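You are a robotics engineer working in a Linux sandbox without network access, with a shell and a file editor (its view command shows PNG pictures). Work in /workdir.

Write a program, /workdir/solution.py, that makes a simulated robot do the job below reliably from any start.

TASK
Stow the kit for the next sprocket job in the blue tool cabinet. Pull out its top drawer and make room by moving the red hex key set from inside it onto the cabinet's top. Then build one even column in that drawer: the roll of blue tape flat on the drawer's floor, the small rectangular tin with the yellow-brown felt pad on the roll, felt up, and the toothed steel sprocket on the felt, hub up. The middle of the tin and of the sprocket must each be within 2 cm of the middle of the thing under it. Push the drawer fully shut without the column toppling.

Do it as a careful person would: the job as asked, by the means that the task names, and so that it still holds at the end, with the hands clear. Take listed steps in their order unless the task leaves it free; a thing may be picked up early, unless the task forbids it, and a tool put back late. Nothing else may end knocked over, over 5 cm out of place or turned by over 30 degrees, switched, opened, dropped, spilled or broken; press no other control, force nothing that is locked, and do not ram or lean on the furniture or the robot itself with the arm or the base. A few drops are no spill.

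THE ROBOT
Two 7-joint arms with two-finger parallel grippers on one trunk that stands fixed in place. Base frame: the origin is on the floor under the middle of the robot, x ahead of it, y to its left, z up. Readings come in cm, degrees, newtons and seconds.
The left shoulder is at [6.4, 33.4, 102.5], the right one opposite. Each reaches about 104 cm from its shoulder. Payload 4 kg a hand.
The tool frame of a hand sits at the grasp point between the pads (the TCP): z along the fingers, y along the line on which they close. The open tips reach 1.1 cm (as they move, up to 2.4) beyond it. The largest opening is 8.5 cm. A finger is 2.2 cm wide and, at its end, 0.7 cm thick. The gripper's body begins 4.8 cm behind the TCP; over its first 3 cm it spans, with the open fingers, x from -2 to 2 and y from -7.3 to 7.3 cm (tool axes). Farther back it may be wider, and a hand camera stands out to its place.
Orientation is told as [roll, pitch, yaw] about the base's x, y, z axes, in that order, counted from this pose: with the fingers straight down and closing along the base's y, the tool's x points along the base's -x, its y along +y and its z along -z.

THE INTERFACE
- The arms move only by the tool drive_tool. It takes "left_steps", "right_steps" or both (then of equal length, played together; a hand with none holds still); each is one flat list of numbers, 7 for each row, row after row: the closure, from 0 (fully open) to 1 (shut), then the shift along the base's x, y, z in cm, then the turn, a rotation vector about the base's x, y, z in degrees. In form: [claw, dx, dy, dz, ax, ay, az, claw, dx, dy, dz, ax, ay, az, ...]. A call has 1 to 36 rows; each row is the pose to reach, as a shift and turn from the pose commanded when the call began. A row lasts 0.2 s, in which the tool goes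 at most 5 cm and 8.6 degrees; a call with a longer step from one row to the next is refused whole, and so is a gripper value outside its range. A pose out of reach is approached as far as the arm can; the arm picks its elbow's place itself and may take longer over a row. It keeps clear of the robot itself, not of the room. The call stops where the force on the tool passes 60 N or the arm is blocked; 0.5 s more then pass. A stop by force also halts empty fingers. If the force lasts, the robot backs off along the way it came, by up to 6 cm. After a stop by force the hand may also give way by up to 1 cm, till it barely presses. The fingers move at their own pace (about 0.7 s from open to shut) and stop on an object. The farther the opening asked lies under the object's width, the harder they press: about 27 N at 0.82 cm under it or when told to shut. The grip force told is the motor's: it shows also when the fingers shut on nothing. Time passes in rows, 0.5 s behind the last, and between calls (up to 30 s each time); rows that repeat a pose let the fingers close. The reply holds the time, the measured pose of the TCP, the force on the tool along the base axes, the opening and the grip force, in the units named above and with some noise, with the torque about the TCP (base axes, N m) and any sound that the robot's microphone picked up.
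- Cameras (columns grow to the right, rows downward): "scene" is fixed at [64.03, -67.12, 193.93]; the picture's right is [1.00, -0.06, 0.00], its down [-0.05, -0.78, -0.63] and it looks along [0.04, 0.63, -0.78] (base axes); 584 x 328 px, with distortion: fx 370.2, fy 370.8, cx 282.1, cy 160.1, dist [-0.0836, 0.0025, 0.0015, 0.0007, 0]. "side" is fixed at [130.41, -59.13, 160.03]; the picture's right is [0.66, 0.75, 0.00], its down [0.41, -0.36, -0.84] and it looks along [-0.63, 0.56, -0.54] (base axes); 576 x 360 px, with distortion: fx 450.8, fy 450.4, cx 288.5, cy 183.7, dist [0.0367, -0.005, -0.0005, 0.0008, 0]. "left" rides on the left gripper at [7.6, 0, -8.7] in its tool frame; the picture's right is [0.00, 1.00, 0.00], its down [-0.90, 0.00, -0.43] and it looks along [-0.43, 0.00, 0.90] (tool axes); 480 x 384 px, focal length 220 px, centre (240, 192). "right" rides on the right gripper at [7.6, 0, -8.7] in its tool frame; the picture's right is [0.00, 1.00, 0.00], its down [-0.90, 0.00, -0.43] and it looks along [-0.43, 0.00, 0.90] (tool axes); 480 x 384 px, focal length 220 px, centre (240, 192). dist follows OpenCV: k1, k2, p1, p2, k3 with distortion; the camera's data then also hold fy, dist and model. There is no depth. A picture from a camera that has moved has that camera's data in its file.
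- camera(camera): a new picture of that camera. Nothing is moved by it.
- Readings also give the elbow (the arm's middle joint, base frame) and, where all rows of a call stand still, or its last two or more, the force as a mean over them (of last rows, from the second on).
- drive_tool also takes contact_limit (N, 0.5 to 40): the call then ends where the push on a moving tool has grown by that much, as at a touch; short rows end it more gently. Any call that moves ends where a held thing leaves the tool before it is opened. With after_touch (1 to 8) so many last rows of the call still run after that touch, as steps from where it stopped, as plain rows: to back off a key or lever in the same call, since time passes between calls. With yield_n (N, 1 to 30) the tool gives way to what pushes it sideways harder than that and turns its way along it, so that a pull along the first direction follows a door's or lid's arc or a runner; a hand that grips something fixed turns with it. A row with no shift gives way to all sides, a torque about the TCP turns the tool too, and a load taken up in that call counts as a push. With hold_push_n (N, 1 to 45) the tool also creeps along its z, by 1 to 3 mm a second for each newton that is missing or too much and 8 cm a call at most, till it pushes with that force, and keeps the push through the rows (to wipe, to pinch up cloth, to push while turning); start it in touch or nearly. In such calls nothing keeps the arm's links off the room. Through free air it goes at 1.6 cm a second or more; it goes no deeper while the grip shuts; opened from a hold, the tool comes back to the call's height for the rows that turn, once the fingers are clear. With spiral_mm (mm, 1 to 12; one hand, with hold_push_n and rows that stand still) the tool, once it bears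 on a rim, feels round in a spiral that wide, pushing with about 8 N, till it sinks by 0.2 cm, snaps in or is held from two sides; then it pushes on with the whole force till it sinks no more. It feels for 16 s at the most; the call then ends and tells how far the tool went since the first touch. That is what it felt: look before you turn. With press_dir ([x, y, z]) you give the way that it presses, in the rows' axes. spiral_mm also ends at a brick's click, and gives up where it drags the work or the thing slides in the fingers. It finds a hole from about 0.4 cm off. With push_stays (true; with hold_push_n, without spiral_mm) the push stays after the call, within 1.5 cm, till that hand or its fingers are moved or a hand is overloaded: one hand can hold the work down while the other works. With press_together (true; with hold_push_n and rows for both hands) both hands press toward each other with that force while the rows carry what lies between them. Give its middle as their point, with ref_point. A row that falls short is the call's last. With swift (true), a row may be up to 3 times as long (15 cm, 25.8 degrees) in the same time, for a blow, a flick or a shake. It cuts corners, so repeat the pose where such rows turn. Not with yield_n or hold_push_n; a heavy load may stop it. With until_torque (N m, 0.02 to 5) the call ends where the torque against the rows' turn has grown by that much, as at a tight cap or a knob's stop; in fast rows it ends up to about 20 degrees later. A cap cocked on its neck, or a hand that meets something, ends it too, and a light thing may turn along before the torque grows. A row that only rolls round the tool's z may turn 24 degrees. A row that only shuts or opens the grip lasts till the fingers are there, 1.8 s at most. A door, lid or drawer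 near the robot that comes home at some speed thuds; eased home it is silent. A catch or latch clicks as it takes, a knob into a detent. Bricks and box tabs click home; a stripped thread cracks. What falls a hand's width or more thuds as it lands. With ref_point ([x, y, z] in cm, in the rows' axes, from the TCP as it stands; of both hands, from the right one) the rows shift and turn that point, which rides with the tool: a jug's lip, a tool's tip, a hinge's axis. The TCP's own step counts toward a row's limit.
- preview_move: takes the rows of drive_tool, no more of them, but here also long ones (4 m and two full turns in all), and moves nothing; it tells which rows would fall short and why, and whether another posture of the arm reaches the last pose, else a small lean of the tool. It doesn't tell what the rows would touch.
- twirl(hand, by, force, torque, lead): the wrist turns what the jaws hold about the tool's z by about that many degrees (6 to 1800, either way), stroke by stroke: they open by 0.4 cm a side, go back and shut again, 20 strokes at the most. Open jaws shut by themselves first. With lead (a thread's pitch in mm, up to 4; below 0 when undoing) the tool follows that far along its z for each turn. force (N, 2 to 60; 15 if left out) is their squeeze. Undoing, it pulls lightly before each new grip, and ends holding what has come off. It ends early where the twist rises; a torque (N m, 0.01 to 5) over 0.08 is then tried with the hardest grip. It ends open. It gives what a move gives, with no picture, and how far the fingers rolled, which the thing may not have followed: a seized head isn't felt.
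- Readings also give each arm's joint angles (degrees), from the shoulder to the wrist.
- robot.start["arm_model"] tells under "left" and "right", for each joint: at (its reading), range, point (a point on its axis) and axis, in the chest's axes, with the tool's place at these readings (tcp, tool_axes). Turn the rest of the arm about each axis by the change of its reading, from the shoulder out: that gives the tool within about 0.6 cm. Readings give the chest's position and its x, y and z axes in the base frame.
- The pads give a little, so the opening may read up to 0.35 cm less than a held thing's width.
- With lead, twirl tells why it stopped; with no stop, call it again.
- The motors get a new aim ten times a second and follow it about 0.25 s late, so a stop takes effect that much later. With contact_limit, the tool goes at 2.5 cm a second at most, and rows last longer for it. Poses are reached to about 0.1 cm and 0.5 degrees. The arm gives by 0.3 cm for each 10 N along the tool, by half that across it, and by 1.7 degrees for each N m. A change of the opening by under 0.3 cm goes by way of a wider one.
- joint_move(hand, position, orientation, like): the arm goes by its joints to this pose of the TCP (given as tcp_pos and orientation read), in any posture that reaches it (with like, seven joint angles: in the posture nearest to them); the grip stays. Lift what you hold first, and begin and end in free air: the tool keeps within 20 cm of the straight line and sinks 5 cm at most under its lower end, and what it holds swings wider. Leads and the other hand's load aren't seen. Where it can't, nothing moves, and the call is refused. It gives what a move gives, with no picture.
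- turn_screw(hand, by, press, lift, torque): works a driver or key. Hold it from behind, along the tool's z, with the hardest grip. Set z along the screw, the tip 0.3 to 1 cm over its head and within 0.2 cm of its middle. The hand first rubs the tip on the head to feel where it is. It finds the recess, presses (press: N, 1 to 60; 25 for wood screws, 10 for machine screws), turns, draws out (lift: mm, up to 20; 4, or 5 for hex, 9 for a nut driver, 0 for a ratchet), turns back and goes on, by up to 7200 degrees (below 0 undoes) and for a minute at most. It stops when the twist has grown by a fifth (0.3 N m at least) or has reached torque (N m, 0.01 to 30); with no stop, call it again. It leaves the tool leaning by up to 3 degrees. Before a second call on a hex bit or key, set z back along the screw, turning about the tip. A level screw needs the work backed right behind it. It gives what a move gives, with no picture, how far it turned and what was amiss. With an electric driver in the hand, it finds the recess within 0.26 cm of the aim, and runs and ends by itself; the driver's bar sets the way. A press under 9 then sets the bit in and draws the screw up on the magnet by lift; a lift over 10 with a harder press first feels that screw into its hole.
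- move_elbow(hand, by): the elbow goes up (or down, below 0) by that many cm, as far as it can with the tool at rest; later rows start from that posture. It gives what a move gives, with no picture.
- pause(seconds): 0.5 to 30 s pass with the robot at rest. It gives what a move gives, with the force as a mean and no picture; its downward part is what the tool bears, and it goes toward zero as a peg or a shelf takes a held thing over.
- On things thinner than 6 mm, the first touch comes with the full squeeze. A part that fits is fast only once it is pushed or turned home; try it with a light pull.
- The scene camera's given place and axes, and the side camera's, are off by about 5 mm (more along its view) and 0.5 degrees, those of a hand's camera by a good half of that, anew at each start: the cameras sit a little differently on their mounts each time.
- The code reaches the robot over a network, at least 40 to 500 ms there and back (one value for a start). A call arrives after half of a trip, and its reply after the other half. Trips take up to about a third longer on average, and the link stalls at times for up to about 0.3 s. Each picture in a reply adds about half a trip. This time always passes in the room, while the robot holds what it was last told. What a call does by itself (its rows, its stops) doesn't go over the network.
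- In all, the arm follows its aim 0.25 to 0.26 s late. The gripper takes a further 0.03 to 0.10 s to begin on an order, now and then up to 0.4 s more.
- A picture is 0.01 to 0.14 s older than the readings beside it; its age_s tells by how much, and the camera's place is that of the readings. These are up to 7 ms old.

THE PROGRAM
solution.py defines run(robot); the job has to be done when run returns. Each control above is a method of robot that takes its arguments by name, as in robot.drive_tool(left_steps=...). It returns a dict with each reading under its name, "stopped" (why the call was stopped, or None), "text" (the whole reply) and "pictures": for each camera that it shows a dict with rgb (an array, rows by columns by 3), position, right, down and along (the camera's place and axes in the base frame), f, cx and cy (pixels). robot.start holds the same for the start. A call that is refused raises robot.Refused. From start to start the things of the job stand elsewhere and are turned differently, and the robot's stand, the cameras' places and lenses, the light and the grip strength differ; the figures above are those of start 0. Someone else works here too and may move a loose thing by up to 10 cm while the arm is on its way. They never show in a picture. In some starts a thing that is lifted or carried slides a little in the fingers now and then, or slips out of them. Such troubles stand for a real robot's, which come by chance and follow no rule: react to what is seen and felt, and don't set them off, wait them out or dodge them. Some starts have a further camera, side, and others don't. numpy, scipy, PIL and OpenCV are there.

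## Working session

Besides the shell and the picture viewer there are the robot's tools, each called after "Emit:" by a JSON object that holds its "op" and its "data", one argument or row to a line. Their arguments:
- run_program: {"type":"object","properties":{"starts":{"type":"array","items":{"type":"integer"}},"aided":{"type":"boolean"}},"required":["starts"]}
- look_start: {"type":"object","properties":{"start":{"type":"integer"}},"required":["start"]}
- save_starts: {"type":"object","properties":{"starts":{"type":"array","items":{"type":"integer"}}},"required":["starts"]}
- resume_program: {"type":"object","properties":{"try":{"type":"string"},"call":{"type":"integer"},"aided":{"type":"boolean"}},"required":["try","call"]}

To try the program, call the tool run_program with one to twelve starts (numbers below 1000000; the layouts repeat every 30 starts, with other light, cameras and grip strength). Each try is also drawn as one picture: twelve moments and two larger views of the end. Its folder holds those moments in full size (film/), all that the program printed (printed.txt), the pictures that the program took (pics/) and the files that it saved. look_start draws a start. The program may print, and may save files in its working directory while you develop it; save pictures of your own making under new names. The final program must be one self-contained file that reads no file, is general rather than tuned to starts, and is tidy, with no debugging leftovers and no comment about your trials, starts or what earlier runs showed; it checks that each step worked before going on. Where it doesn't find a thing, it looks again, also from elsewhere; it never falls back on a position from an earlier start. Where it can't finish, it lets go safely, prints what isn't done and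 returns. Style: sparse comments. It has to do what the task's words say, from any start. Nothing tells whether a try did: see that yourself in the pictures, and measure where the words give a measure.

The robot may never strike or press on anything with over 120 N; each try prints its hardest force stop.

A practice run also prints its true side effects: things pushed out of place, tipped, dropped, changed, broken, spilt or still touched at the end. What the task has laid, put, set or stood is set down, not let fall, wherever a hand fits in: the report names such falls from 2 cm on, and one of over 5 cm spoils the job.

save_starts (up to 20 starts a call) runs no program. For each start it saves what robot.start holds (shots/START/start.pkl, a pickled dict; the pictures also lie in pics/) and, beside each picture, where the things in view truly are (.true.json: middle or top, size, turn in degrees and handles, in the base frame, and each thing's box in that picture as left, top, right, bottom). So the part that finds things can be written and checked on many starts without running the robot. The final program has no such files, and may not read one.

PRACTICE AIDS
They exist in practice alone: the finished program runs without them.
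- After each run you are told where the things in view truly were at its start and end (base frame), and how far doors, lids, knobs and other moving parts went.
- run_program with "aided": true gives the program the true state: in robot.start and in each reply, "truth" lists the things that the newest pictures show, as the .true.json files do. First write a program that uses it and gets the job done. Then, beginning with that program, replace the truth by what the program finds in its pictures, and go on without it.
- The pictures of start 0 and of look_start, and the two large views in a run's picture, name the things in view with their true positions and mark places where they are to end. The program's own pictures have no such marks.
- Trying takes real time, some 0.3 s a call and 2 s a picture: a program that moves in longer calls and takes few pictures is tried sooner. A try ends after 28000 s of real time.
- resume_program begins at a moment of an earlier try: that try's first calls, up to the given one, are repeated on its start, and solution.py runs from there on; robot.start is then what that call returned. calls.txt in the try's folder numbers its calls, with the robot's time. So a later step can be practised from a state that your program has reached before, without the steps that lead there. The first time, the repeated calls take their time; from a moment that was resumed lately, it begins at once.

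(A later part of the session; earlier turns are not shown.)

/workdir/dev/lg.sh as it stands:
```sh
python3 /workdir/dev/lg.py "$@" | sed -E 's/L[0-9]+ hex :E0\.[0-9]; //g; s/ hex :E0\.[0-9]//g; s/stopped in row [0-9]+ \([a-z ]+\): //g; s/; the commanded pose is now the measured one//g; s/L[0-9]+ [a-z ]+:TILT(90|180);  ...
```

Emit:
{"op": "run_program", "data": {
  "starts": [90,91,94,96,99,103,104,110,119,113],
  "aided": true
}}

```text
start 90: the program ran to its end; ended at 353 s after 134 calls; force stops 0; side effects: none; picture: runs/014_start90/film.png
truly, at the start (base frame, cm): top tool cabinet drawer middle [70.8, 7.2, 87.2], slid to 0.0 (shut 0.0, open 37.5); tool cabinet top top [77.8, 14.2, 96.0], turned -45.0 degrees; masking tape middle [75.4, 25.2, 97.2], turned 123.0 degrees; oiled felt pad middle [78.2, 3.1, 96.9], turned -10.0 degrees; timing sprocket middle [63.3, 37.5, 97.2], turned 63.0 degrees
truly, at the end (base frame, cm): top tool cabinet drawer middle [70.8, 7.2, 87.2], slid to -0.0 (shut 0.0, open 37.5); hex key set middle [54.5, 20.6, 97.4], turned -177.0 degrees; tool cabinet top top [77.8, 14.2, 96.0], turned -45.0 degrees; masking tape middle [64.4, 20.6, 86.5], turned 121.0 degrees; oiled felt pad middle [64.6, 20.7, 88.7], turned 10.0 degrees; timing sprocket middle [64.6, 20.7, 90.8], turned 43.0 degrees
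truly, parts that move: top tool cabinet drawer slides from 0 (shut) to 375 (open) mm: 0 at the start, 0 to 358.2 on the way, -0 at the end; second tool cabinet drawer slides from 0 (shut) to 375 (open) mm: 0 at the start, 0 to 0 on the way, 0 at the end; third tool cabinet drawer slides from 0 (shut) to 375 (open) mm: 0 at the start, 0 to 0 on the way, 0 at the end; fourth tool cabinet drawer slides from 0 (shut) to 375 (open) mm: 0 at the start, 0 to 0 on the way, 0 at the end

start 91: the program ran to its end; ended at 375 s after 140 calls; force stops 0; side effects: none; picture: runs/014_start91/film.png
truly, at the start (base frame, cm): top tool cabinet drawer middle [56.7, -21.3, 87.2], slid to 0.0 (shut 0.0, open 37.5); tool cabinet top top [63.6, -28.3, 96.0], turned -135.0 degrees; masking tape middle [47.5, -35.8, 97.2], turned -148.0 degrees; oiled felt pad middle [69.2, -18.5, 96.9], turned -140.0 degrees; timing sprocket middle [56.6, -15.5, 97.2], turned -15.0 degrees; socket middle [52.5, -48.2, 97.4], turned -135.0 degrees
truly, at the end (base frame, cm): top tool cabinet drawer middle [56.7, -21.3, 87.2], slid to -0.0 (shut 0.0, open 37.5); hex key set middle [58.8, -27.4, 97.4], turned 76.0 degrees; tool cabinet top top [63.6, -28.3, 96.0], turned -135.0 degrees; masking tape middle [60.2, -24.8, 86.5], turned -148.0 degrees; oiled felt pad middle [60.1, -24.9, 88.7], turned -178.0 degrees; timing sprocket middle [60.2, -24.9, 90.8], turned -15.0 degrees
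truly, parts that move: top tool cabinet drawer slides from 0 (shut) to 375 (open) mm: 0 at the start, 0 to 357.1 on the way, -0 at the end; second tool cabinet drawer slides from 0 (shut) to 375 (open) mm: 0 at the start, 0 to 0 on the way, 0 at the end; third tool cabinet drawer slides from 0 (shut) to 375 (open) mm: 0 at the start, 0 to 0 on the way, 0 at the end; fourth tool cabinet drawer slides from 0 (shut) to 375 (open) mm: 0 at the start, 0 to 0 on the way, 0 at the end

start 94: the program ran to its end; ended at 387 s after 153 calls; force stops 0; side effects: none; picture: runs/014_start94/film.png
truly, at the start (base frame, cm): top tool cabinet drawer middle [53.1, -17.8, 87.2], slid to 0.0 (shut 0.0, open 37.5); tool cabinet top top [60.1, -24.7, 96.0], turned -135.0 degrees; masking tape middle [56.8, -35.7, 97.2], turned -156.0 degrees; oiled felt pad middle [38.6, -33.2, 96.9], turned 140.0 degrees; timing sprocket middle [69.2, -23.5, 97.2], turned -147.0 degrees; socket middle [47.3, -51.7, 97.4], turned -135.0 degrees
truly, at the end (base frame, cm): top tool cabinet drawer middle [53.1, -17.8, 87.2], slid to -0.0 (shut 0.0, open 37.5); hex key set middle [52.3, -15.7, 97.4], turned 48.0 degrees; tool cabinet top top [60.1, -24.7, 96.0], turned -135.0 degrees; masking tape middle [55.8, -20.3, 86.5], turned -156.0 degrees; oiled felt pad middle [55.6, -20.3, 88.7], turned 140.0 degrees; timing sprocket middle [55.6, -20.5, 90.8], turned -148.0 degrees
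truly, parts that move: top tool cabinet drawer slides from 0 (shut) to 375 (open) mm: 0 at the start, 0 to 329.4 on the way, -0 at the end; second tool cabinet drawer slides from 0 (shut) to 375 (open) mm: 0 at the start, 0 to 0 on the way, 0 at the end; third tool cabinet drawer slides from 0 (shut) to 375 (open) mm: 0 at the start, 0 to 0 on the way, 0 at the end; fourth tool cabinet drawer slides from 0 (shut) to 375 (open) mm: 0 at the start, 0 to 0 on the way, 0 at the end

start 96: the program ran to its end; ended at 438 s after 188 calls; force stops 0; side effects: none; picture: runs/014_start96/film.png
truly, at the start (base frame, cm): top tool cabinet drawer middle [63.7, 21.3, 87.2], slid to 0.0 (shut 0.0, open 37.5); tool cabinet top top [70.7, 28.3, 96.0], turned -45.0 degrees; masking tape middle [83.2, 10.1, 97.2], turned -135.0 degrees; oiled felt pad middle [59.5, 34.6, 96.9], turned 160.0 degrees; timing sprocket middle [46.8, 28.3, 97.2], turned -52.0 degrees
truly, at the end (base frame, cm): top tool cabinet drawer middle [63.7, 21.3, 87.2], slid to -0.0 (shut 0.0, open 37.5); hex key set middle [58.7, 48.7, 97.4], turned -179.0 degrees; tool cabinet top top [70.7, 28.3, 96.0], turned -45.0 degrees; masking tape middle [64.5, 27.5, 86.5], turned -114.0 degrees; oiled felt pad middle [64.5, 27.7, 88.7], turned 157.0 degrees; timing sprocket middle [64.4, 27.8, 90.8], turned -52.0 degrees
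truly, parts that move: top tool cabinet drawer slides from 0 (shut) to 375 (open) mm: 0 at the start, 0 to 356.8 on the way, -0 at the end; second tool cabinet drawer slides from 0 (shut) to 375 (open) mm: 0 at the start, 0 to 0 on the way, 0 at the end; third tool cabinet drawer slides from 0 (shut) to 375 (open) mm: 0 at the start, 0 to 0 on the way, 0 at the end; fourth tool cabinet drawer slides from 0 (shut) to 375 (open) mm: 0 at the start, 0 to 0 on the way, 0 at the end

start 99: the program ran to its end; ended at 404 s after 167 calls; force stops 0; side effects: none; picture: runs/014_start99/film.png
truly, at the start (base frame, cm): top tool cabinet drawer middle [70.1, 10.0, 87.2], slid to 0.0 (shut 0.0, open 37.5); tool cabinet top top [80.0, 10.0, 96.0], turned -90.0 degrees; masking tape middle [90.8, -6.0, 97.2], turned -1.0 degrees; oiled felt pad middle [71.4, -13.3, 96.9], turned -155.0 degrees; timing sprocket middle [77.7, 20.3, 97.2], turned -147.0 degrees
truly, at the end (base frame, cm): top tool cabinet drawer middle [70.1, 10.0, 87.2], slid to -0.0 (shut 0.0, open 37.5); hex key set middle [68.0, 11.0, 97.4], turned -30.0 degrees; tool cabinet top top [80.0, 10.0, 96.0], turned -90.0 degrees; masking tape middle [75.2, -0.3, 86.5], turned 73.0 degrees; oiled felt pad middle [75.1, -0.1, 88.7], turned -155.0 degrees; timing sprocket middle [75.2, -0.2, 90.8], turned -147.0 degrees
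truly, parts that move: top tool cabinet drawer slides from 0 (shut) to 375 (open) mm: 0 at the start, 0 to 358.8 on the way, -0 at the end; second tool cabinet drawer slides from 0 (shut) to 375 (open) mm: 0 at the start, 0 to 0 on the way, 0 at the end

start 103: the program ran to its end; ended at 361 s after 135 calls; force stops 0; side effects: none; picture: runs/014_start103/film.png
truly, at the start (base frame, cm): top tool cabinet drawer middle [53.1, -17.8, 87.2], slid to 0.0 (shut 0.0, open 37.5); tool cabinet top top [60.1, -24.7, 96.0], turned -135.0 degrees; masking tape middle [44.0, -40.2, 97.2], turned -146.0 degrees; oiled felt pad middle [76.5, -25.2, 96.9], turned -56.0 degrees; timing sprocket middle [67.8, -17.3, 97.2], turned 45.0 degrees; socket middle [57.8, -41.2, 97.4], turned -135.0 degrees; second tool cabinet drawer middle [53.1, -17.8, 77.9], slid to 0.0 (shut 0.0, open 37.5)
truly, at the end (base frame, cm): top tool cabinet drawer middle [53.1, -17.8, 87.2], slid to -0.0 (shut 0.0, open 37.5); hex key set middle [56.4, -11.5, 97.4], turned -141.0 degrees; tool cabinet top top [60.1, -24.7, 96.0], turned -135.0 degrees; masking tape middle [55.5, -20.3, 86.5], turned -146.0 degrees; oiled felt pad middle [55.7, -20.2, 88.7], turned -16.0 degrees; timing sprocket middle [55.8, -20.2, 90.8], turned 45.0 degrees
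truly, parts that move: top tool cabinet drawer slides from 0 (shut) to 375 (open) mm: 0 at the start, 0 to 329 on the way, -0 at the end; second tool cabinet drawer slides from 0 (shut) to 375 (open) mm: 0 at the start, 0 to 0 on the way, 0 at the end; third tool cabinet drawer slides from 0 (shut) to 375 (open) mm: 0 at the start, 0 to 0 on the way, 0 at the end; fourth tool cabinet drawer slides from 0 (shut) to 375 (open) mm: 0 at the start, 0 to 0 on the way, 0 at the end

start 104: the program ran to its end; ended at 364 s after 160 calls; force stops 0; side effects: none; picture: runs/014_start104/film.png
truly, at the start (base frame, cm): top tool cabinet drawer middle [56.7, -28.4, 87.2], slid to 0.0 (shut 0.0, open 37.5); tool cabinet top top [63.6, -35.3, 96.0], turned -135.0 degrees; masking tape middle [48.7, -57.9, 97.2], turned -92.0 degrees; oiled felt pad middle [64.1, -43.6, 96.9], turned -16.0 degrees; timing sprocket middle [68.3, -22.2, 97.2], turned 157.0 degrees; socket middle [59.6, -53.5, 97.4], turned -135.0 degrees
truly, at the end (base frame, cm): top tool cabinet drawer middle [56.7, -28.4, 87.2], slid to -0.0 (shut 0.0, open 37.5); hex key set middle [53.2, -28.9, 97.4], turned 54.0 degrees; tool cabinet top top [63.6, -35.3, 96.0], turned -135.0 degrees; masking tape middle [64.9, -27.7, 86.5], turned -90.0 degrees; oiled felt pad middle [64.4, -27.6, 88.7], turned -16.0 degrees; timing sprocket middle [64.6, -27.6, 90.8], turned 157.0 degrees
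truly, parts that move: top tool cabinet drawer slides from 0 (shut) to 375 (open) mm: 0 at the start, 0 to 357.7 on the way, -0 at the end; second tool cabinet drawer slides from 0 (shut) to 375 (open) mm: 0 at the start, 0 to 0 on the way, 0 at the end; third tool cabinet drawer slides from 0 (shut) to 375 (open) mm: 0 at the start, 0 to 0 on the way, 0 at the end; fourth tool cabinet drawer slides from 0 (shut) to 375 (open) mm: 0 at the start, 0 to 0 on the way, 0 at the end

start 110: the program ran to its end; ended at 341 s after 136 calls; force stops 0; side effects: none; picture: runs/014_start110/film.png
truly, at the start (base frame, cm): top tool cabinet drawer middle [60.2, -17.8, 87.2], slid to 0.0 (shut 0.0, open 37.5); tool cabinet top top [67.2, -24.7, 96.0], turned -135.0 degrees; masking tape middle [59.3, -37.4, 97.2], turned 154.0 degrees; oiled felt pad middle [68.8, -24.5, 96.9], turned -82.0 degrees; timing sprocket middle [78.0, -2.3, 97.2], turned 112.0 degrees
truly, at the end (base frame, cm): top tool cabinet drawer middle [60.2, -17.8, 87.2], slid to -0.0 (shut 0.0, open 37.5); hex key set middle [56.9, -18.5, 97.4], turned 87.0 degrees; tool cabinet top top [67.2, -24.7, 96.0], turned -135.0 degrees; masking tape middle [61.3, -24.3, 86.5], turned 154.0 degrees; oiled felt pad middle [61.3, -24.4, 88.7], turned -101.0 degrees; timing sprocket middle [61.2, -24.5, 90.8], turned 113.0 degrees
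truly, parts that move: top tool cabinet drawer slides from 0 (shut) to 375 (open) mm: 0 at the start, 0 to 358.7 on the way, -0 at the end; second tool cabinet drawer slides from 0 (shut) to 375 (open) mm: 0 at the start, 0 to 0 on the way, 0 at the end; third tool cabinet drawer slides from 0 (shut) to 375 (open) mm: 0 at the start, 0 to 0 on the way, 0 at the end; fourth tool cabinet drawer slides from 0 (shut) to 375 (open) mm: 0 at the start, 0 to 0 on the way, 0 at the end

start 119: the program ran to its end; ended at 378 s after 155 calls; force stops 0; side effects: none; picture: runs/014_start119/film.png
truly, at the start (base frame, cm): top tool cabinet drawer middle [60.1, 25.0, 87.2], slid to 0.0 (shut 0.0, open 37.5); tool cabinet top top [70.0, 25.0, 96.0], turned -90.0 degrees; masking tape middle [54.1, 0.6, 97.2], turned 168.0 degrees; oiled felt pad middle [80.6, 23.9, 96.9], turned 13.0 degrees; timing sprocket middle [69.0, 39.7, 97.2], turned -151.0 degrees
truly, at the end (base frame, cm): top tool cabinet drawer middle [60.1, 25.0, 87.2], slid to -0.0 (shut 0.0, open 37.5); hex key set middle [58.0, 21.9, 97.4], turned 131.0 degrees; tool cabinet top top [70.0, 25.0, 96.0], turned -90.0 degrees; masking tape middle [63.1, 10.6, 86.5], turned 166.0 degrees; oiled felt pad middle [62.9, 10.6, 88.7], turned 33.0 degrees; timing sprocket middle [62.9, 10.6, 90.8], turned -142.0 degrees
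truly, parts that move: top tool cabinet drawer slides from 0 (shut) to 375 (open) mm: 0 at the start, 0 to 314.1 on the way, -0 at the end; second tool cabinet drawer slides from 0 (shut) to 375 (open) mm: 0 at the start, 0 to 0 on the way, 0 at the end; third tool cabinet drawer slides from 0 (shut) to 375 (open) mm: 0 at the start, 0 to 0 on the way, 0 at the end; fourth tool cabinet drawer slides from 0 (shut) to 375 (open) mm: 0 at the start, 0 to 0 on the way, 0 at the end

start 113: the program ran to its end; ended at 336 s after 140 calls; force stops 0; side effects: none; picture: runs/014_start113/film.png
truly, at the start (base frame, cm): top tool cabinet drawer middle [53.1, -17.8, 87.2], slid to 0.0 (shut 0.0, open 37.5); tool cabinet top top [60.1, -24.7, 96.0], turned -135.0 degrees; masking tape middle [31.0, -34.7, 97.2], turned 84.0 degrees; oiled felt pad middle [49.6, -12.9, 96.9], turned 39.0 degrees; timing sprocket middle [71.8, -25.7, 97.2], turned -34.0 degrees; socket middle [46.7, -52.3, 97.4], turned -135.0 degrees; second tool cabinet drawer middle [53.1, -17.8, 77.9], slid to 0.0 (shut 0.0, open 37.5)
truly, at the end (base frame, cm): top tool cabinet drawer middle [53.1, -17.8, 87.2], slid to -0.0 (shut 0.0, open 37.5); hex key set middle [43.9, -26.7, 97.4], turned -99.0 degrees; tool cabinet top top [60.1, -24.7, 96.0], turned -135.0 degrees; masking tape middle [55.9, -20.3, 86.5], turned 85.0 degrees; oiled felt pad middle [56.1, -20.4, 88.7], turned 38.0 degrees; timing sprocket middle [56.1, -20.4, 90.8], turned -34.0 degrees
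truly, parts that move: top tool cabinet drawer slides from 0 (shut) to 375 (open) mm: 0 at the start, 0 to 330.1 on the way, -0 at the end; second tool cabinet drawer slides from 0 (shut) to 375 (open) mm: 0 at the start, 0 to 0 on the way, 0 at the end; third tool cabinet drawer slides from 0 (shut) to 375 (open) mm: 0 at the start, 0 to 0 on the way, 0 at the end; fourth tool cabinet drawer slides from 0 (shut) to 375 (open) mm: 0 at the start, 0 to 0 on the way, 0 at the end
```

```bash
cd /workdir/dev && ./lg.sh '014*' | tr -d '\n' | sed 's/== /\n/g; s/(.hex key set., False)/H/g; s/(.tape roll., True)/T/g; s/(.felt tin., True)/F/g; s/(.sprocket., True)/S/g; s/TAKE //g; s/tilt //g; s/  */ /g'
```

```text
014_start103 H L2 +hex [34.5, -17.1, 85.2]m0.79; H right 1.64 0.0 SET -0.01 T right 1.85 0.0 SET 0.04 F right 0.69 35.0 SET 0.06 S right 1.56 15.0 SET 0.04 <heard: click> shut True 0.16202156940039333
014_start104 H L2 +hex [33.6, -11.0, 85.2]m0.86; H right 1.91 0.0 drive r t117.1 p[48.27, -19.66, 103.4] o[0.0, -0.1, -130.3STOP the held thing left the tool heard: thud TROUBLE the hex key set did not arrive (the held thing left the tool) L5 ~hex [33.7, -11.1, 85.2]>[27.9, -5.2, 85.2]; H DRAG L7 ~hex [28.0, -5.4, 85.2]>[36.6, -4.6, 85.2]; H right 1.91 0.0 SET -0.01 T right 1.81 0.0 L15 tape:E0.9; L16 tape:E0.9; SET 0.67 F right 1.62 0.0 L21 felt:E1.0; SET 0.7 S right 1.58 15.0 SET 0.08 <heard: click> shut True 0.262260693305573
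014_start110 H L2 +hex [41.2, -5.0, 85.2]m0.8; H right 1.9 0.0 SET -0.06 T right 1.85 0.0 SET 0.05 F left -0.06 45.0 SET 0.02 S right 1.15 35.0 SET 0.13 <heard: click> shut True 0.20419013688119864
014_start113 H L2 +hex [29.7, 14.7, 85.2]m0.79; H left 0.34 45.0 SET -0.12 T right 1.87 0.0 SET 0.04 F right 1.57 0.0 L14 ~felt[15.9, -0.9, 96.0]>[7.2, -4.0, 96.0]; GONE F right 1.89 0.0 SET 0.08 S right 1.5 15.0 SET 0.05 <heard: click> shut True 0.09613895895089972
014_start119 H L2 +hex [25.2, -2.5, 85.2]m0.87; H DRAG L4 ~hex [24.9, -2.4, 85.2]>[36.8, 2.1, 85.2]; H left 1.82 0.0 SET 0.06 L9 tape:E0.6; T left 1.9 0.0 SET 0.02 F left 1.16 25.0 L16 ~felt[-10.4, 1.0, 96.0]>[-7.5, 3.9, 96.0] felt:E1.4; GONE F left 1.18 25.0 L17 ~felt[-7.5, 3.9, 96.0]>[-6.8, 5.0, 96.0]; GONE F left 1.29 25.0 SET -0.01 S left 1.54 15.0 SET 0.07 <heard: click> shut True 0.05091636680630186
014_start90 H L3 +hex [39.1, -9.4, 85.2]m0.83; H left 1.9 0.0 SET 0.01 T left 1.38 15.0 SET 0.02 F left 1.13 35.0 SET 0.03 S left 1.68 0.0 SET 0.02 <heard: click> shut True 0.15283924283080674
014_start91 H L2 +hex [34.6, 14.6, 85.2]m0.85; H right 1.83 0.0 SET 0.03 T right 1.87 0.0 SET -0.01 F right 1.57 15.0 L14 ~felt[3.2, -10.8, 96.0]>[3.1, -18.2, 96.0]; GONE F right 1.28 25.0 SET 0. S right 1.91 0.0 SET 0.06 <heard: click> shut True 0.27394153148533934
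014_start94 H L3 +hex [29.7, -2.1, 85.2]m0.92; H DRAG L5 ~hex [29.7, -2.1, 85.2]>[37.6, 1.6, 85.2]; H right 1.91 0.0 SET 0.04 T right 1.85 0.0 SET -0.12 F right 1.88 0.0 L17 ~felt[9.2, 21.2, 96.0]>[10.1, 11.6, 96.0]; GONE F right 1.3 0.0 SET 0.02 S right 1.55 15.0 SET 0.05 <heard: click> shut True 0.2266765250014783
014_start96 H L2 +hex [39.8, -6.4, 85.2]m0.85; H left 1.82 0.0 SET 0.04 T left 1.11 35.0 drive l t205.7 p[36.87, 6.2, 92.27] o[-0.1, 35.1, -160.0] STOP the held thing left the tool heard: thud TROUBLE the tape roll did not arrive (the held thing left the tool) T left 2.0 0.0 L13 ~tape[40.8, -3.8, 85.2]>[32.2, -3.3, 85.2]; GONE T left 1.97 0.0 SET 0.05 F left 1.87 0.0 drive l t287.5 p[49.09, 22.21, 102.62] o[-0.1, 0.1, 159.9]STOP the held thing left the tool TROUBLE the felt tin did not arrive (the held thing left the tool) L21 felt:E2.5 felt:TILT7; F left 1.86 0.0 L22 felt:E2.5 felt:TILT7; L23 felt:E2.6 felt:TILT7; MISSED L24 felt:TILT7; F left 1.52 0.0 L25 felt:TILT7; L26 felt:TILT7; L27 felt:TILT8; L28 felt:TILT8; SET -0.19 S left 1.91 0.0 SET 0.02 <heard: click> shut True 0.21302772488433108
014_start99 H L3 +hex [25.0, 1.9, 85.2]m0.74; H DRAG L5 ~hex [24.8, 1.7, 85.2]>[36.8, -2.7, 85.2]; H left 1.53 15.0 SET 0.05 T right 0.65 45.0 L13 tape:E0.8 tape:TILT6; drive r t221.2 p[35.41, -2.94, 103.6] o[0.1, 45.1, -70.0] STOP the held thing left the tool heard: thud TROUBLE the tape roll did not arrive (the held thing left the tool) T left 1.98 0.0 SET 0. F right 1.48 15.0 SET 0.03 S left 1.35 25.0 SET 0.03 <heard: click> shut True 0.0664790096754463
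```

```bash
cd /workdir/dev && cat p5_scene.py p6_job.py
```

```text
def overlap(a, b):
    """Whether the two things would take up the same space."""
    cores = [min(kind.half or [kind.radius]) for kind in (a.kind, b.kind)]
    return flat_distance(a.pos, b.pos) < sum(cores) - 2.5 and min(a.top[2], b.top[2]) > max(a.pos[2], b.pos[2]) + 1


class Scene:
    """What is known of the cabinet and the things, kept up to date from the pictures of the hands."""

    def __init__(self, cabinet):
        self.cabinet, self.things, self.others = cabinet, {}, []
        self.last_in_drawer = {KEYS: True}

    def forget(self, name):
        if name in self.things:
            self.last_in_drawer[name] = self.things.pop(name).in_drawer

    def besides(self, name=None, places=()):
        """Everything but the named thing and what it rests on at these places."""
        return [thing for thing in (*self.things.values(), *self.others) if thing.name != name and not any(
            flat_distance(thing.pos, place) < 5 and thing.top[2] < place[2] + .3 for place in places)]

    def covers(self, name, z):
        return [thing for thing in self.besides(name) if thing.top[2] > z + KINDS[name].face + .5]

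    def areas(self):
        """Middle and half size of the surfaces that things may lie on."""
        cabinet = self.cabinet
        areas = [(cabinet.at(1, 0, TOP_Z), (MAT_U - .5, MAT_V - 1.5))]
        if cabinet.pulled > FIRST_PULL + 1:
            back, front = HALF_U - 7, cabinet.pulled + INNER_FRONT - 1.5
            areas.append((cabinet.at((back + front) / 2, 0, FLOOR_Z), ((front - back) / 2, INNER_HALF - 1.5)))
        return areas

    def slide(self, pulled):
        for name, thing in self.things.items():
            if thing.in_drawer:
                self.things[name] = replace(thing, pos=thing.pos + (pulled - self.cabinet.pulled) * self.cabinet.out)
        self.cabinet.pulled = pulled

    def notice(self, view, held=None):
        """Look for the missing things, and check from the top down those that the view should show."""
        known = sorted(self.things.values(), key=lambda thing: -thing.top[2])
        for name in (*COLUMN, KEYS):
            if name not in self.things:
                self.seek(view, name)
        for thing in known:
            name, covers = thing.name, self.covers(thing.name, thing.pos[2])
            patch = Patch(view, self.cabinet, thing.pos + KINDS[name].face * UP, (0, 0), .2, covers)
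            if patch.slant() > 1.3 or patch.best(thing, [thing.yaw], True).seen < .4:
                continue
            found = follow(view, self.cabinet, thing, covers)
            if found.match > PLAIN_MATCH and found.seen > .3:
                self.things[name] = found
            elif name != held:
                self.forget(name)
                self.seek(view, name)
        self.others = strangers(view, self.cabinet, list(self.things.values()), self.others)

    def seek(self, view, name):
        """Search the surfaces, the tops of the known things, and the heights of a pile in the drawer."""
        areas = self.areas()
        places = [(*area, 1.) for area in areas]
        places += [(thing.top, (thing.kind.radius + 1,) * 2, 1.) for thing in self.things.values()]
        if name in COLUMN and self.last_in_drawer.get(name):
            heights = np.cumsum([KINDS[below].height for below in COLUMN[:COLUMN.index(name)]])
            places += [(middle + height * UP, half, .9) for middle, half in areas[1:] for height in heights]
        best = 0, None
        for middle, half, trust in places:
            covers = [thing for thing in self.covers(name, middle[2]) if thing.name != OTHER]
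            found = detect(view, self.cabinet, name, middle, half, covers)
            inside = (np.abs(self.cabinet.local(found.pos) - self.cabinet.local(middle))[:2] < np.add(half, 1)).all()
            possible = inside and not any(overlap(found, thing) for thing in self.things.values())
            if possible and found.match > PLAIN_MATCH and found.seen > .55 and trust * found.match > best[0]:
                best = trust * found.match, found
        if best[1]:
            self.things[name] = best[1]
            self.others = [thing for thing in self.others if room_at(thing.pos, thing, best[1:]) > 0]


class Job:
    def __init__(self, robot):
        self.body = Body(robot)
        self.arms = self.body.arms
        self.given_eyes = {hand: Camera.of(robot.start['pictures'][hand]).seen_from(*self.body.pose(hand))
                           for hand in HANDS}
        self.eyes, self.mounts = dict(self.given_eyes), {}
        self.scene = None
        self.active = set(HANDS)  # the hands that are not parked
        self.hold = None          # hand, name, and the thing's place and heading in the tool frame
        self.viewpoints = []      # plans of the looks so far
        self.failed = []          # plans that did not work
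        self.misses = Counter()   # grips that failed in a row, for each thing
        self.unsettled = {KEYS}   # things that have yet to be set down by hand
        self.steps_done = 0

    @property
    def cabinet(self):
        return self.scene.cabinet

    def run(self):
        self.find_cabinet()
        for _ in range(3):
            self.open_drawer()
            self.arrange()
            if self.shut_drawer():
                return
        raise Trouble('the drawer does not shut')

    # Moving about

    def rise(self, hand):
        p, _ = self.body.aim[hand]
        if p[2] < SAFE_Z - .5:
            self.body.reach(hand, lifted(p, SAFE_Z))

    def park(self, hand):
        if hand in self.active:
            self.rise(hand)
            self.body.swing(hand, parked(self.arms[hand], self.cabinet))
            self.active.discard(hand)

    def begin(self, plan, gap=MAX_GAP):
        for hand in self.active - {plan.hand}:
            self.park(hand)
        self.rise(plan.hand)
        self.active.add(plan.hand)
        self.body.swing(plan.hand, plan.posture)
        self.body.open(plan.hand, gap)
        return plan.hand

    def trial(self, hand, obstacles):
        return Trial(self.arms[hand], [self.body.joints(hand)], self.cabinet, obstacles)

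    # Looking

    def view(self, name, picture=None):
        clear = self.eyes[name].unhidden(hand_solids(self.body.gap(name))) if name in HANDS else None
        view = View(name, picture or self.body.picture(name), clear)
        view.camera = view.given.shifted(self.mounts.get(name, np.zeros(6)))
        return view

    def look(self, hand):
        self.scene.notice(self.view(hand), self.hold and self.hold[1])
        NOTE(self)

    def survey(self, areas, hands):
        """Bring a camera to one new pose after another over the areas; tells the hand and the share still unseen."""
        points = np.concatenate([middle + 2 * UP + np.outer(a, self.cabinet.out) + np.outer(b, self.cabinet.side)
                                 for middle, half in areas
                                 for a, b in [choices(*(np.arange(3 - h, h - 2.9, 4.) for h in half))]])
        wanted = np.ones(len(points))
        for allowed in hands:
            plan = plan_look(self.arms, {hand: self.eyes[hand] for hand in allowed}, self.cabinet,
                             self.scene.besides(), points, wanted, self.viewpoints)
            self.viewpoints.append(plan)
            wanted *= 1 - .95 * plan.shown
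            yield self.begin(plan), wanted.mean()

    def locate(self, name):
        """Look for the thing on the top and in the drawer, first where it was last."""
        areas = self.scene.areas()
        for where in (areas[::-1] if self.scene.last_in_drawer.get(name) else areas) * 2:
            for hand, unseen in self.survey([where], [HANDS] * 4):
                self.look(hand)
                if name in self.scene.things or self.next_move()[0] != name:
                    return
                if unseen < .03:
                    break
        raise Trouble(f'the {name} is nowhere to be seen')

    def find_cabinet(self):
        """Find the cabinet, how the cameras sit on the hands, and what stands on the top."""
        pictures = self.body.state['pictures']
        views = [self.view(name, picture) for name, picture in pictures.items()]
        for lean in (0, 15, 15):
            if lean:
                for hand in HANDS:
                    p, R = self.body.aim[hand]
                    self.body.reach(hand, p + [3, 0, 4], turn([0, -lean, 0]) @ R)
                views = [self.view(name) for name in pictures]
            cabinet, _, support = fit_cabinet(views, rough_cabinet(views))
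            if support > 80:
                break
        else:
            raise Trouble('the cabinet is nowhere to be seen')
        self.scene = Scene(cabinet)
        close = []
        for hand, unseen in self.survey(self.scene.areas(), [HANDS[:1], HANDS[1:], HANDS, HANDS]):
            close.append(self.view(hand))
            if len(close) > 1 and unseen < .08:
                break
        self.scene.cabinet, self.mounts, support = fit_cabinet(views + close, cabinet)
        self.eyes = {hand: eye.shifted(self.mounts[hand]) for hand, eye in self.given_eyes.items()}
        for view in close:
            self.scene.notice(view)
        NOTE(self, support)

    # The drawer

    def open_drawer(self):
        for _ in range(5):
            if self.cabinet.pulled < FIRST_PULL - .5:
                self.pull_by_handle()
            elif self.cabinet.pulled < self.cabinet.free_pull() - 2:
                self.pull_by_front()
            else:
                return
        raise Trouble('the drawer does not come out')

    def pull(self, plan, to, width):
        """Shut the fingers on the drawer and draw it out, as far as it follows them."""
        body, hand, out = self.body, plan.hand, self.cabinet.out
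        if abs(body.shut(hand) - width) < .8:
            start, way = body.aim[hand][0], to - self.cabinet.pulled
            if not body.move(hand, start + max(way - 2, 0) * out, speed=7):
                body.feel(hand, start + way * out, 15, speed=2.5)
            self.scene.slide(self.cabinet.pulled + (body.aim[hand][0] - start) @ out)
        if self.cabinet.pulled < to - .5:
            self.failed.append(plan)

    def pull_by_handle(self):
        plan = plan_handle(self.arms, self.cabinet, self.failed)
        hand, back = self.begin(plan, HANDLE_GAP), -5 * plan.R[:, 2]
        self.body.reach(hand, plan.p + back, plan.R)
        self.body.feel(hand, plan.p, 8, speed=2.5)
        self.pull(plan, FIRST_PULL, LIP_HEIGHT)
        self.body.open(hand, HANDLE_GAP)
        self.body.reach(hand, self.body.aim[hand][0] + back)

    def pull_by_front(self):
        plan = plan_slide(self.arms, self.cabinet, self.scene.besides(), self.failed, push=False)
        hand = self.begin(plan, FRONT_GAP)
        self.body.reach(hand, plan.p + NEAR * UP, plan.R)
        self.body.feel(hand, plan.p, 6, speed=2.5)
        self.pull(plan, self.cabinet.free_pull(), FRONT_WIDTH)
        self.body.open(hand, FRONT_GAP)

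    def shut_drawer(self):
        """Ease the drawer home after a last look at the column; true if it went all the way."""
        body, cabinet = self.body, self.cabinet
        on_top = [thing for thing in self.scene.besides() if not thing.in_drawer]
        plan = plan_slide(self.arms, cabinet, on_top, self.failed, push=True)
        hand, home = self.begin(plan, PUSH_GAP), plan.p - cabinet.pulled * cabinet.out
        self.look(hand)
        if self.next_move()[0]:
            return False
        body.reach(hand, plan.p + 2.5 * cabinet.out, plan.R)
        resting = body.force(hand)
        body.move(hand, plan.p - cabinet.out, speed=2.5)
        met = body.feel(hand, home + 3 * cabinet.out, 18, speed=2.5)
        for depth in (1.4, 2.2):
            met = met or body.feel(hand, home - depth * cabinet.out, 20, speed=1.2)
            met = met or (body.force(hand) - resting) @ cabinet.out > 14
        self.scene.slide(max((body.pose(hand)[0] - home) @ cabinet.out, 0))
        SAY('shut', met, (body.pose(hand)[0] - home) @ cabinet.out)
        body.reach(hand, body.aim[hand][0] + 2.5 * cabinet.out)
        return met and cabinet.pulled < .7

    # The things

    def place_for(self, name):
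        """Where the thing belongs in the column, or None while what goes under it is not in its place."""
        spot = column_spot(self.arms, self.cabinet)
        for below in COLUMN[:COLUMN.index(name)]:
            thing = self.scene.things.get(below)
            if thing is None or not self.is_at(thing, spot):
                return None
            spot = thing.top
        return spot

    def is_at(self, thing, spot):
        near = flat_distance(thing.pos, spot) < (5 if thing.name == TAPE else 1)
        return near and abs(thing.pos[2] - spot[2]) < .5 and thing.name not in self.unsettled

    def next_move(self):
        """The thing to move next, and whether it goes into the column rather than onto the top."""
        things = self.scene.things
        if KEYS not in things or KEYS in self.unsettled or abs(things[KEYS].pos[2] - TOP_Z) > .5:
            return KEYS, False
        for i, name in enumerate(COLUMN):
            if name in things and self.is_at(things[name], self.place_for(name)):
                continue
            in_the_way = [other for other in things.values()
                          if other.name in COLUMN[i + 1:] and abs(other.pos[2] - TOP_Z) > .5]
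            return (max(in_the_way, key=lambda other: other.pos[2]).name, False) if in_the_way else (name, True)
        return None, False

    def arrange(self):
        """Move one thing after another till the key set is on the top and the column stands."""
        last = 'things keep ending up out of place'
        for _ in range(32):
            name, to_column = self.next_move()
            self.steps_done = {KEYS: 1, None: 3}.get(name, 2)
            if name is None:
                return
            SAY('MOVE', (name, to_column))
            if name not in self.scene.things:
                self.locate(name)
                continue
            try:
                self.shift(name, to_column)
            except Trouble as trouble:
                SAY('TROUBLE', trouble)
                last = trouble
                if not self.hold:
                    self.scene.forget(name)
                self.let_go()
        raise Trouble(last)

    def targets(self, name, to_column):
        spot = self.place_for(name) if to_column else None
        if spot is not None:
            return spot[None]
        return free_spots(self.arms, self.cabinet, self.scene.things[name], self.scene.besides(name))

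    def shift(self, name, to_column):
        thing, targets = self.scene.things[name], self.targets(name, to_column)
        obstacles = self.scene.besides(name, [thing.pos, *targets])
        plan = None
        if self.misses[name] < 2:
            with suppress(Trouble):
                plan = plan_transfer(self.arms, self.cabinet, thing, obstacles, targets, self.failed)
        if plan is None:
            self.misses[name] = 0
            self.drag(thing)
        elif self.take(plan, thing):
            self.put(plan.hand, name, to_column)

    def unmoved(self, thing):
        """The thing as just seen, provided it still lies about where it did."""
        now = self.scene.things.get(thing.name)
        if now and np.linalg.norm(now.pos - thing.pos) < 1.2 and abs(wrap(now.yaw - thing.yaw, 180)) < 7:
            return now

    def drag(self, thing):
        body = self.body
        plan = plan_drag(self.arms, self.cabinet, thing, self.scene.besides(thing.name, [thing.pos]), self.failed)
        SAY('DRAG', plan)
        hand, z = self.begin(plan), plan.R[:, 2]
        self.look(hand)
        now = self.unmoved(thing)
        if now:
            p = plan.p + now.pos - thing.pos
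            self.failed.append(plan)
            body.open(hand, 0)
            body.reach(hand, p - 9 * z, plan.R)
            body.reach(hand, p - 2.5 * z)
            if body.feel(hand, p + 2.5 * z, 2, speed=1):
                body.move(hand, body.aim[hand][0] + plan.target - plan.p, speed=3, eased=False, hold_push_n=4,
                          press_dir=[0, 0, -1])
            body.move(hand, body.aim[hand][0] - 4 * z)
            self.rise(hand)
            body.open(hand, MAX_GAP)
            self.scene.forget(thing.name)
            self.look(hand)

    def take(self, plan, planned):
        """Grip the thing, following it by eye on the way down; false if it has gone elsewhere or was missed."""
        body, name, kind = self.body, planned.name, planned.kind
        SAY('TAKE', plan.hand, round(plan.merit, 2), 'tilt', np.degrees(np.arccos(-plan.R[2, 2])).round())
        hand, p, R = self.begin(plan), plan.p, plan.R
        hover = hover_over(p, R)
        for stand_off in (hover - p, NEAR * UP):
            body.reach(hand, p + stand_off, R)
            self.look(hand)
            thing = self.unmoved(planned)
            if not thing:
                SAY('GONE')
                body.reach(hand, hover)
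                return False
            spin = turn(wrap(thing.yaw - planned.yaw, 180) * UP)
            p, R = thing.pos + spin @ (plan.p - planned.pos), spin @ plan.R
        if self.trial(hand, self.scene.besides(name, [thing.pos])).go(p, R, kind.gap).room[0] > 0:
            body.reach(hand, p + NEAR * UP, R)
            body.open(hand, kind.gap)
            body.feel(hand, p, 5, speed=2)
            if body.aim[hand][0][2] < p[2] + .8 and abs(body.shut(hand) - kind.grip) < .7:
                self.note_hold(hand, thing)
                self.unsettled.add(name)
                self.misses[name] = 0
                return True
            body.open(hand, kind.gap)
        SAY('MISSED')
        self.failed.append(plan)
        self.misses[name] += 1
        self.scene.forget(name)
        self.withdraw(hand)
        return False

    def withdraw(self, hand):
        p, R = self.body.aim[hand]
        self.body.reach(hand, p + NEAR * UP, speed=8)
        self.body.open(hand, MAX_GAP)
        self.body.reach(hand, hover_over(p, R))
        self.look(hand)

    def note_hold(self, hand, thing):
        p, R = self.body.aim[hand]
        self.hold = hand, thing.name, (thing.pos - p) @ R, heading(thing.yaw) @ R

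    def held(self):
        """The held thing, where the hand has it now."""
        hand, name, offset, along = self.hold
        p, R = self.body.aim[hand]
        thing = self.scene.things[name]
        self.scene.things[name] = replace(thing, pos=p + R @ offset, yaw=azimuth(R @ along) if thing.kind.half else 0.)
        return self.scene.things[name]

    def still_holds(self):
        return self.body.gap(self.hold[0]) > self.held().kind.grip - 1

    def carry(self, hand, p, R, look=False):
        stopped = self.body.move(hand, p, R, speed=11)
        name = self.held().name
        if stopped or not self.still_holds():
            raise Trouble(f'the {name} did not arrive ({stopped or "it slipped"})')
        if look:
            self.look(hand)
            self.note_hold(hand, self.scene.things[name])

    def put(self, hand, name, to_column):
        """Carry the held thing to its place, after a look at that place, and set it down there."""
        body, scene = self.body, self.scene
        for _ in range(4):
            p, R = body.aim[hand]
            self.carry(hand, p + (CARRY_Z - self.held().pos[2]) * UP, R)
            p, R = body.aim[hand]
            targets = self.targets(name, to_column)
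            trial = self.trial(hand, scene.besides(name, targets))
            plan = plan_set_down(hand, trial, self.held(), p, R, targets)
            hidden = hand_solids(body.gap(hand)) + [(solid(self.held(), .2) - p) @ R]
            self.carry(hand, plan_peek(trial, self.eyes[hand], self.eyes[hand].unhidden(hidden), plan), plan.R, True)
            for height in (CARRY_Z - plan.target[2], NEAR, NEAR):
                target = self.checked(name, plan.target, to_column)
                if target is None:
                    break
                p = target - plan.R @ self.hold[2]
                self.carry(hand, p + height * UP, plan.R, look=height == NEAR and body.aim[hand][0][2] > p[2] + NEAR + .3)
            if target is not None and self.set_down(hand, p, target):
                return
        raise Trouble(f'the {name} found no place to rest')

    def checked(self, name, target, to_column):
        """The target as the newest pictures have it, or None if it has gone or is not free."""
        spot = self.place_for(name) if to_column and target[2] < TOP_Z else target
        if spot is not None and flat_distance(spot, target) < 1.5:
            others = [thing for thing in self.scene.besides(name) if thing.top[2] > spot[2] + .3]
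            if room_at(spot, self.scene.things[name], others) > 0:
                return spot

    def set_down(self, hand, p, target):
        body, name = self.body, self.hold[1]
        touched = body.feel(hand, p - 1.2 * UP, 3, speed=1.2)
        if touched and self.still_holds() and body.aim[hand][0][2] > p[2] + .5:
            body.feel(hand, p, 10, speed=1)
        SAY('SET', touched, body.aim[hand][0] - p)
        if not self.still_holds():
            raise Trouble(f'the {name} slipped')
        if not touched or body.aim[hand][0][2] > p[2] + 1.8:
            return False
        self.scene.things[name] = replace(self.held(), pos=target)
        self.unsettled.discard(name)
        self.hold = None
        body.open(hand, KINDS[name].gap)
        self.withdraw(hand)
        return True

    def let_go(self):
        """Set down whatever is still in a hand, right where it is, and lift the hands clear."""
        body = self.body
        if self.hold:
            hand, name = self.hold[:2]
            body.drive(hand, np.zeros((3, 6)))
            if self.still_holds():
                body.feel(hand, body.aim[hand][0] + (FLOOR_Z - 1 - self.held().pos[2]) * UP, 3, speed=2)
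            self.hold = None
            self.scene.forget(name)
            body.open(hand, KINDS[name].gap)
            self.withdraw(hand)
        for hand in self.active:
            if body.closure[hand] == 1:
                body.open(hand, FRONT_GAP)
            self.rise(hand)


STEPS = ('pull out the top drawer', 'move the hex key set onto the top', 'build the column', 'shut the drawer')


def run(robot):
    job = Job(robot)
    try:
        job.run()
    except (Trouble, robot.Refused) as trouble:
        print(f'Stopped: {trouble}.')
        print('Not done:', '; '.join(STEPS[job.steps_done:]))
    try:
        if job.scene:
            job.let_go()
            for hand in HANDS:
                job.park(hand)
    except (Trouble, robot.Refused) as trouble:
        print(f'The hands may not be clear: {trouble}.')
```

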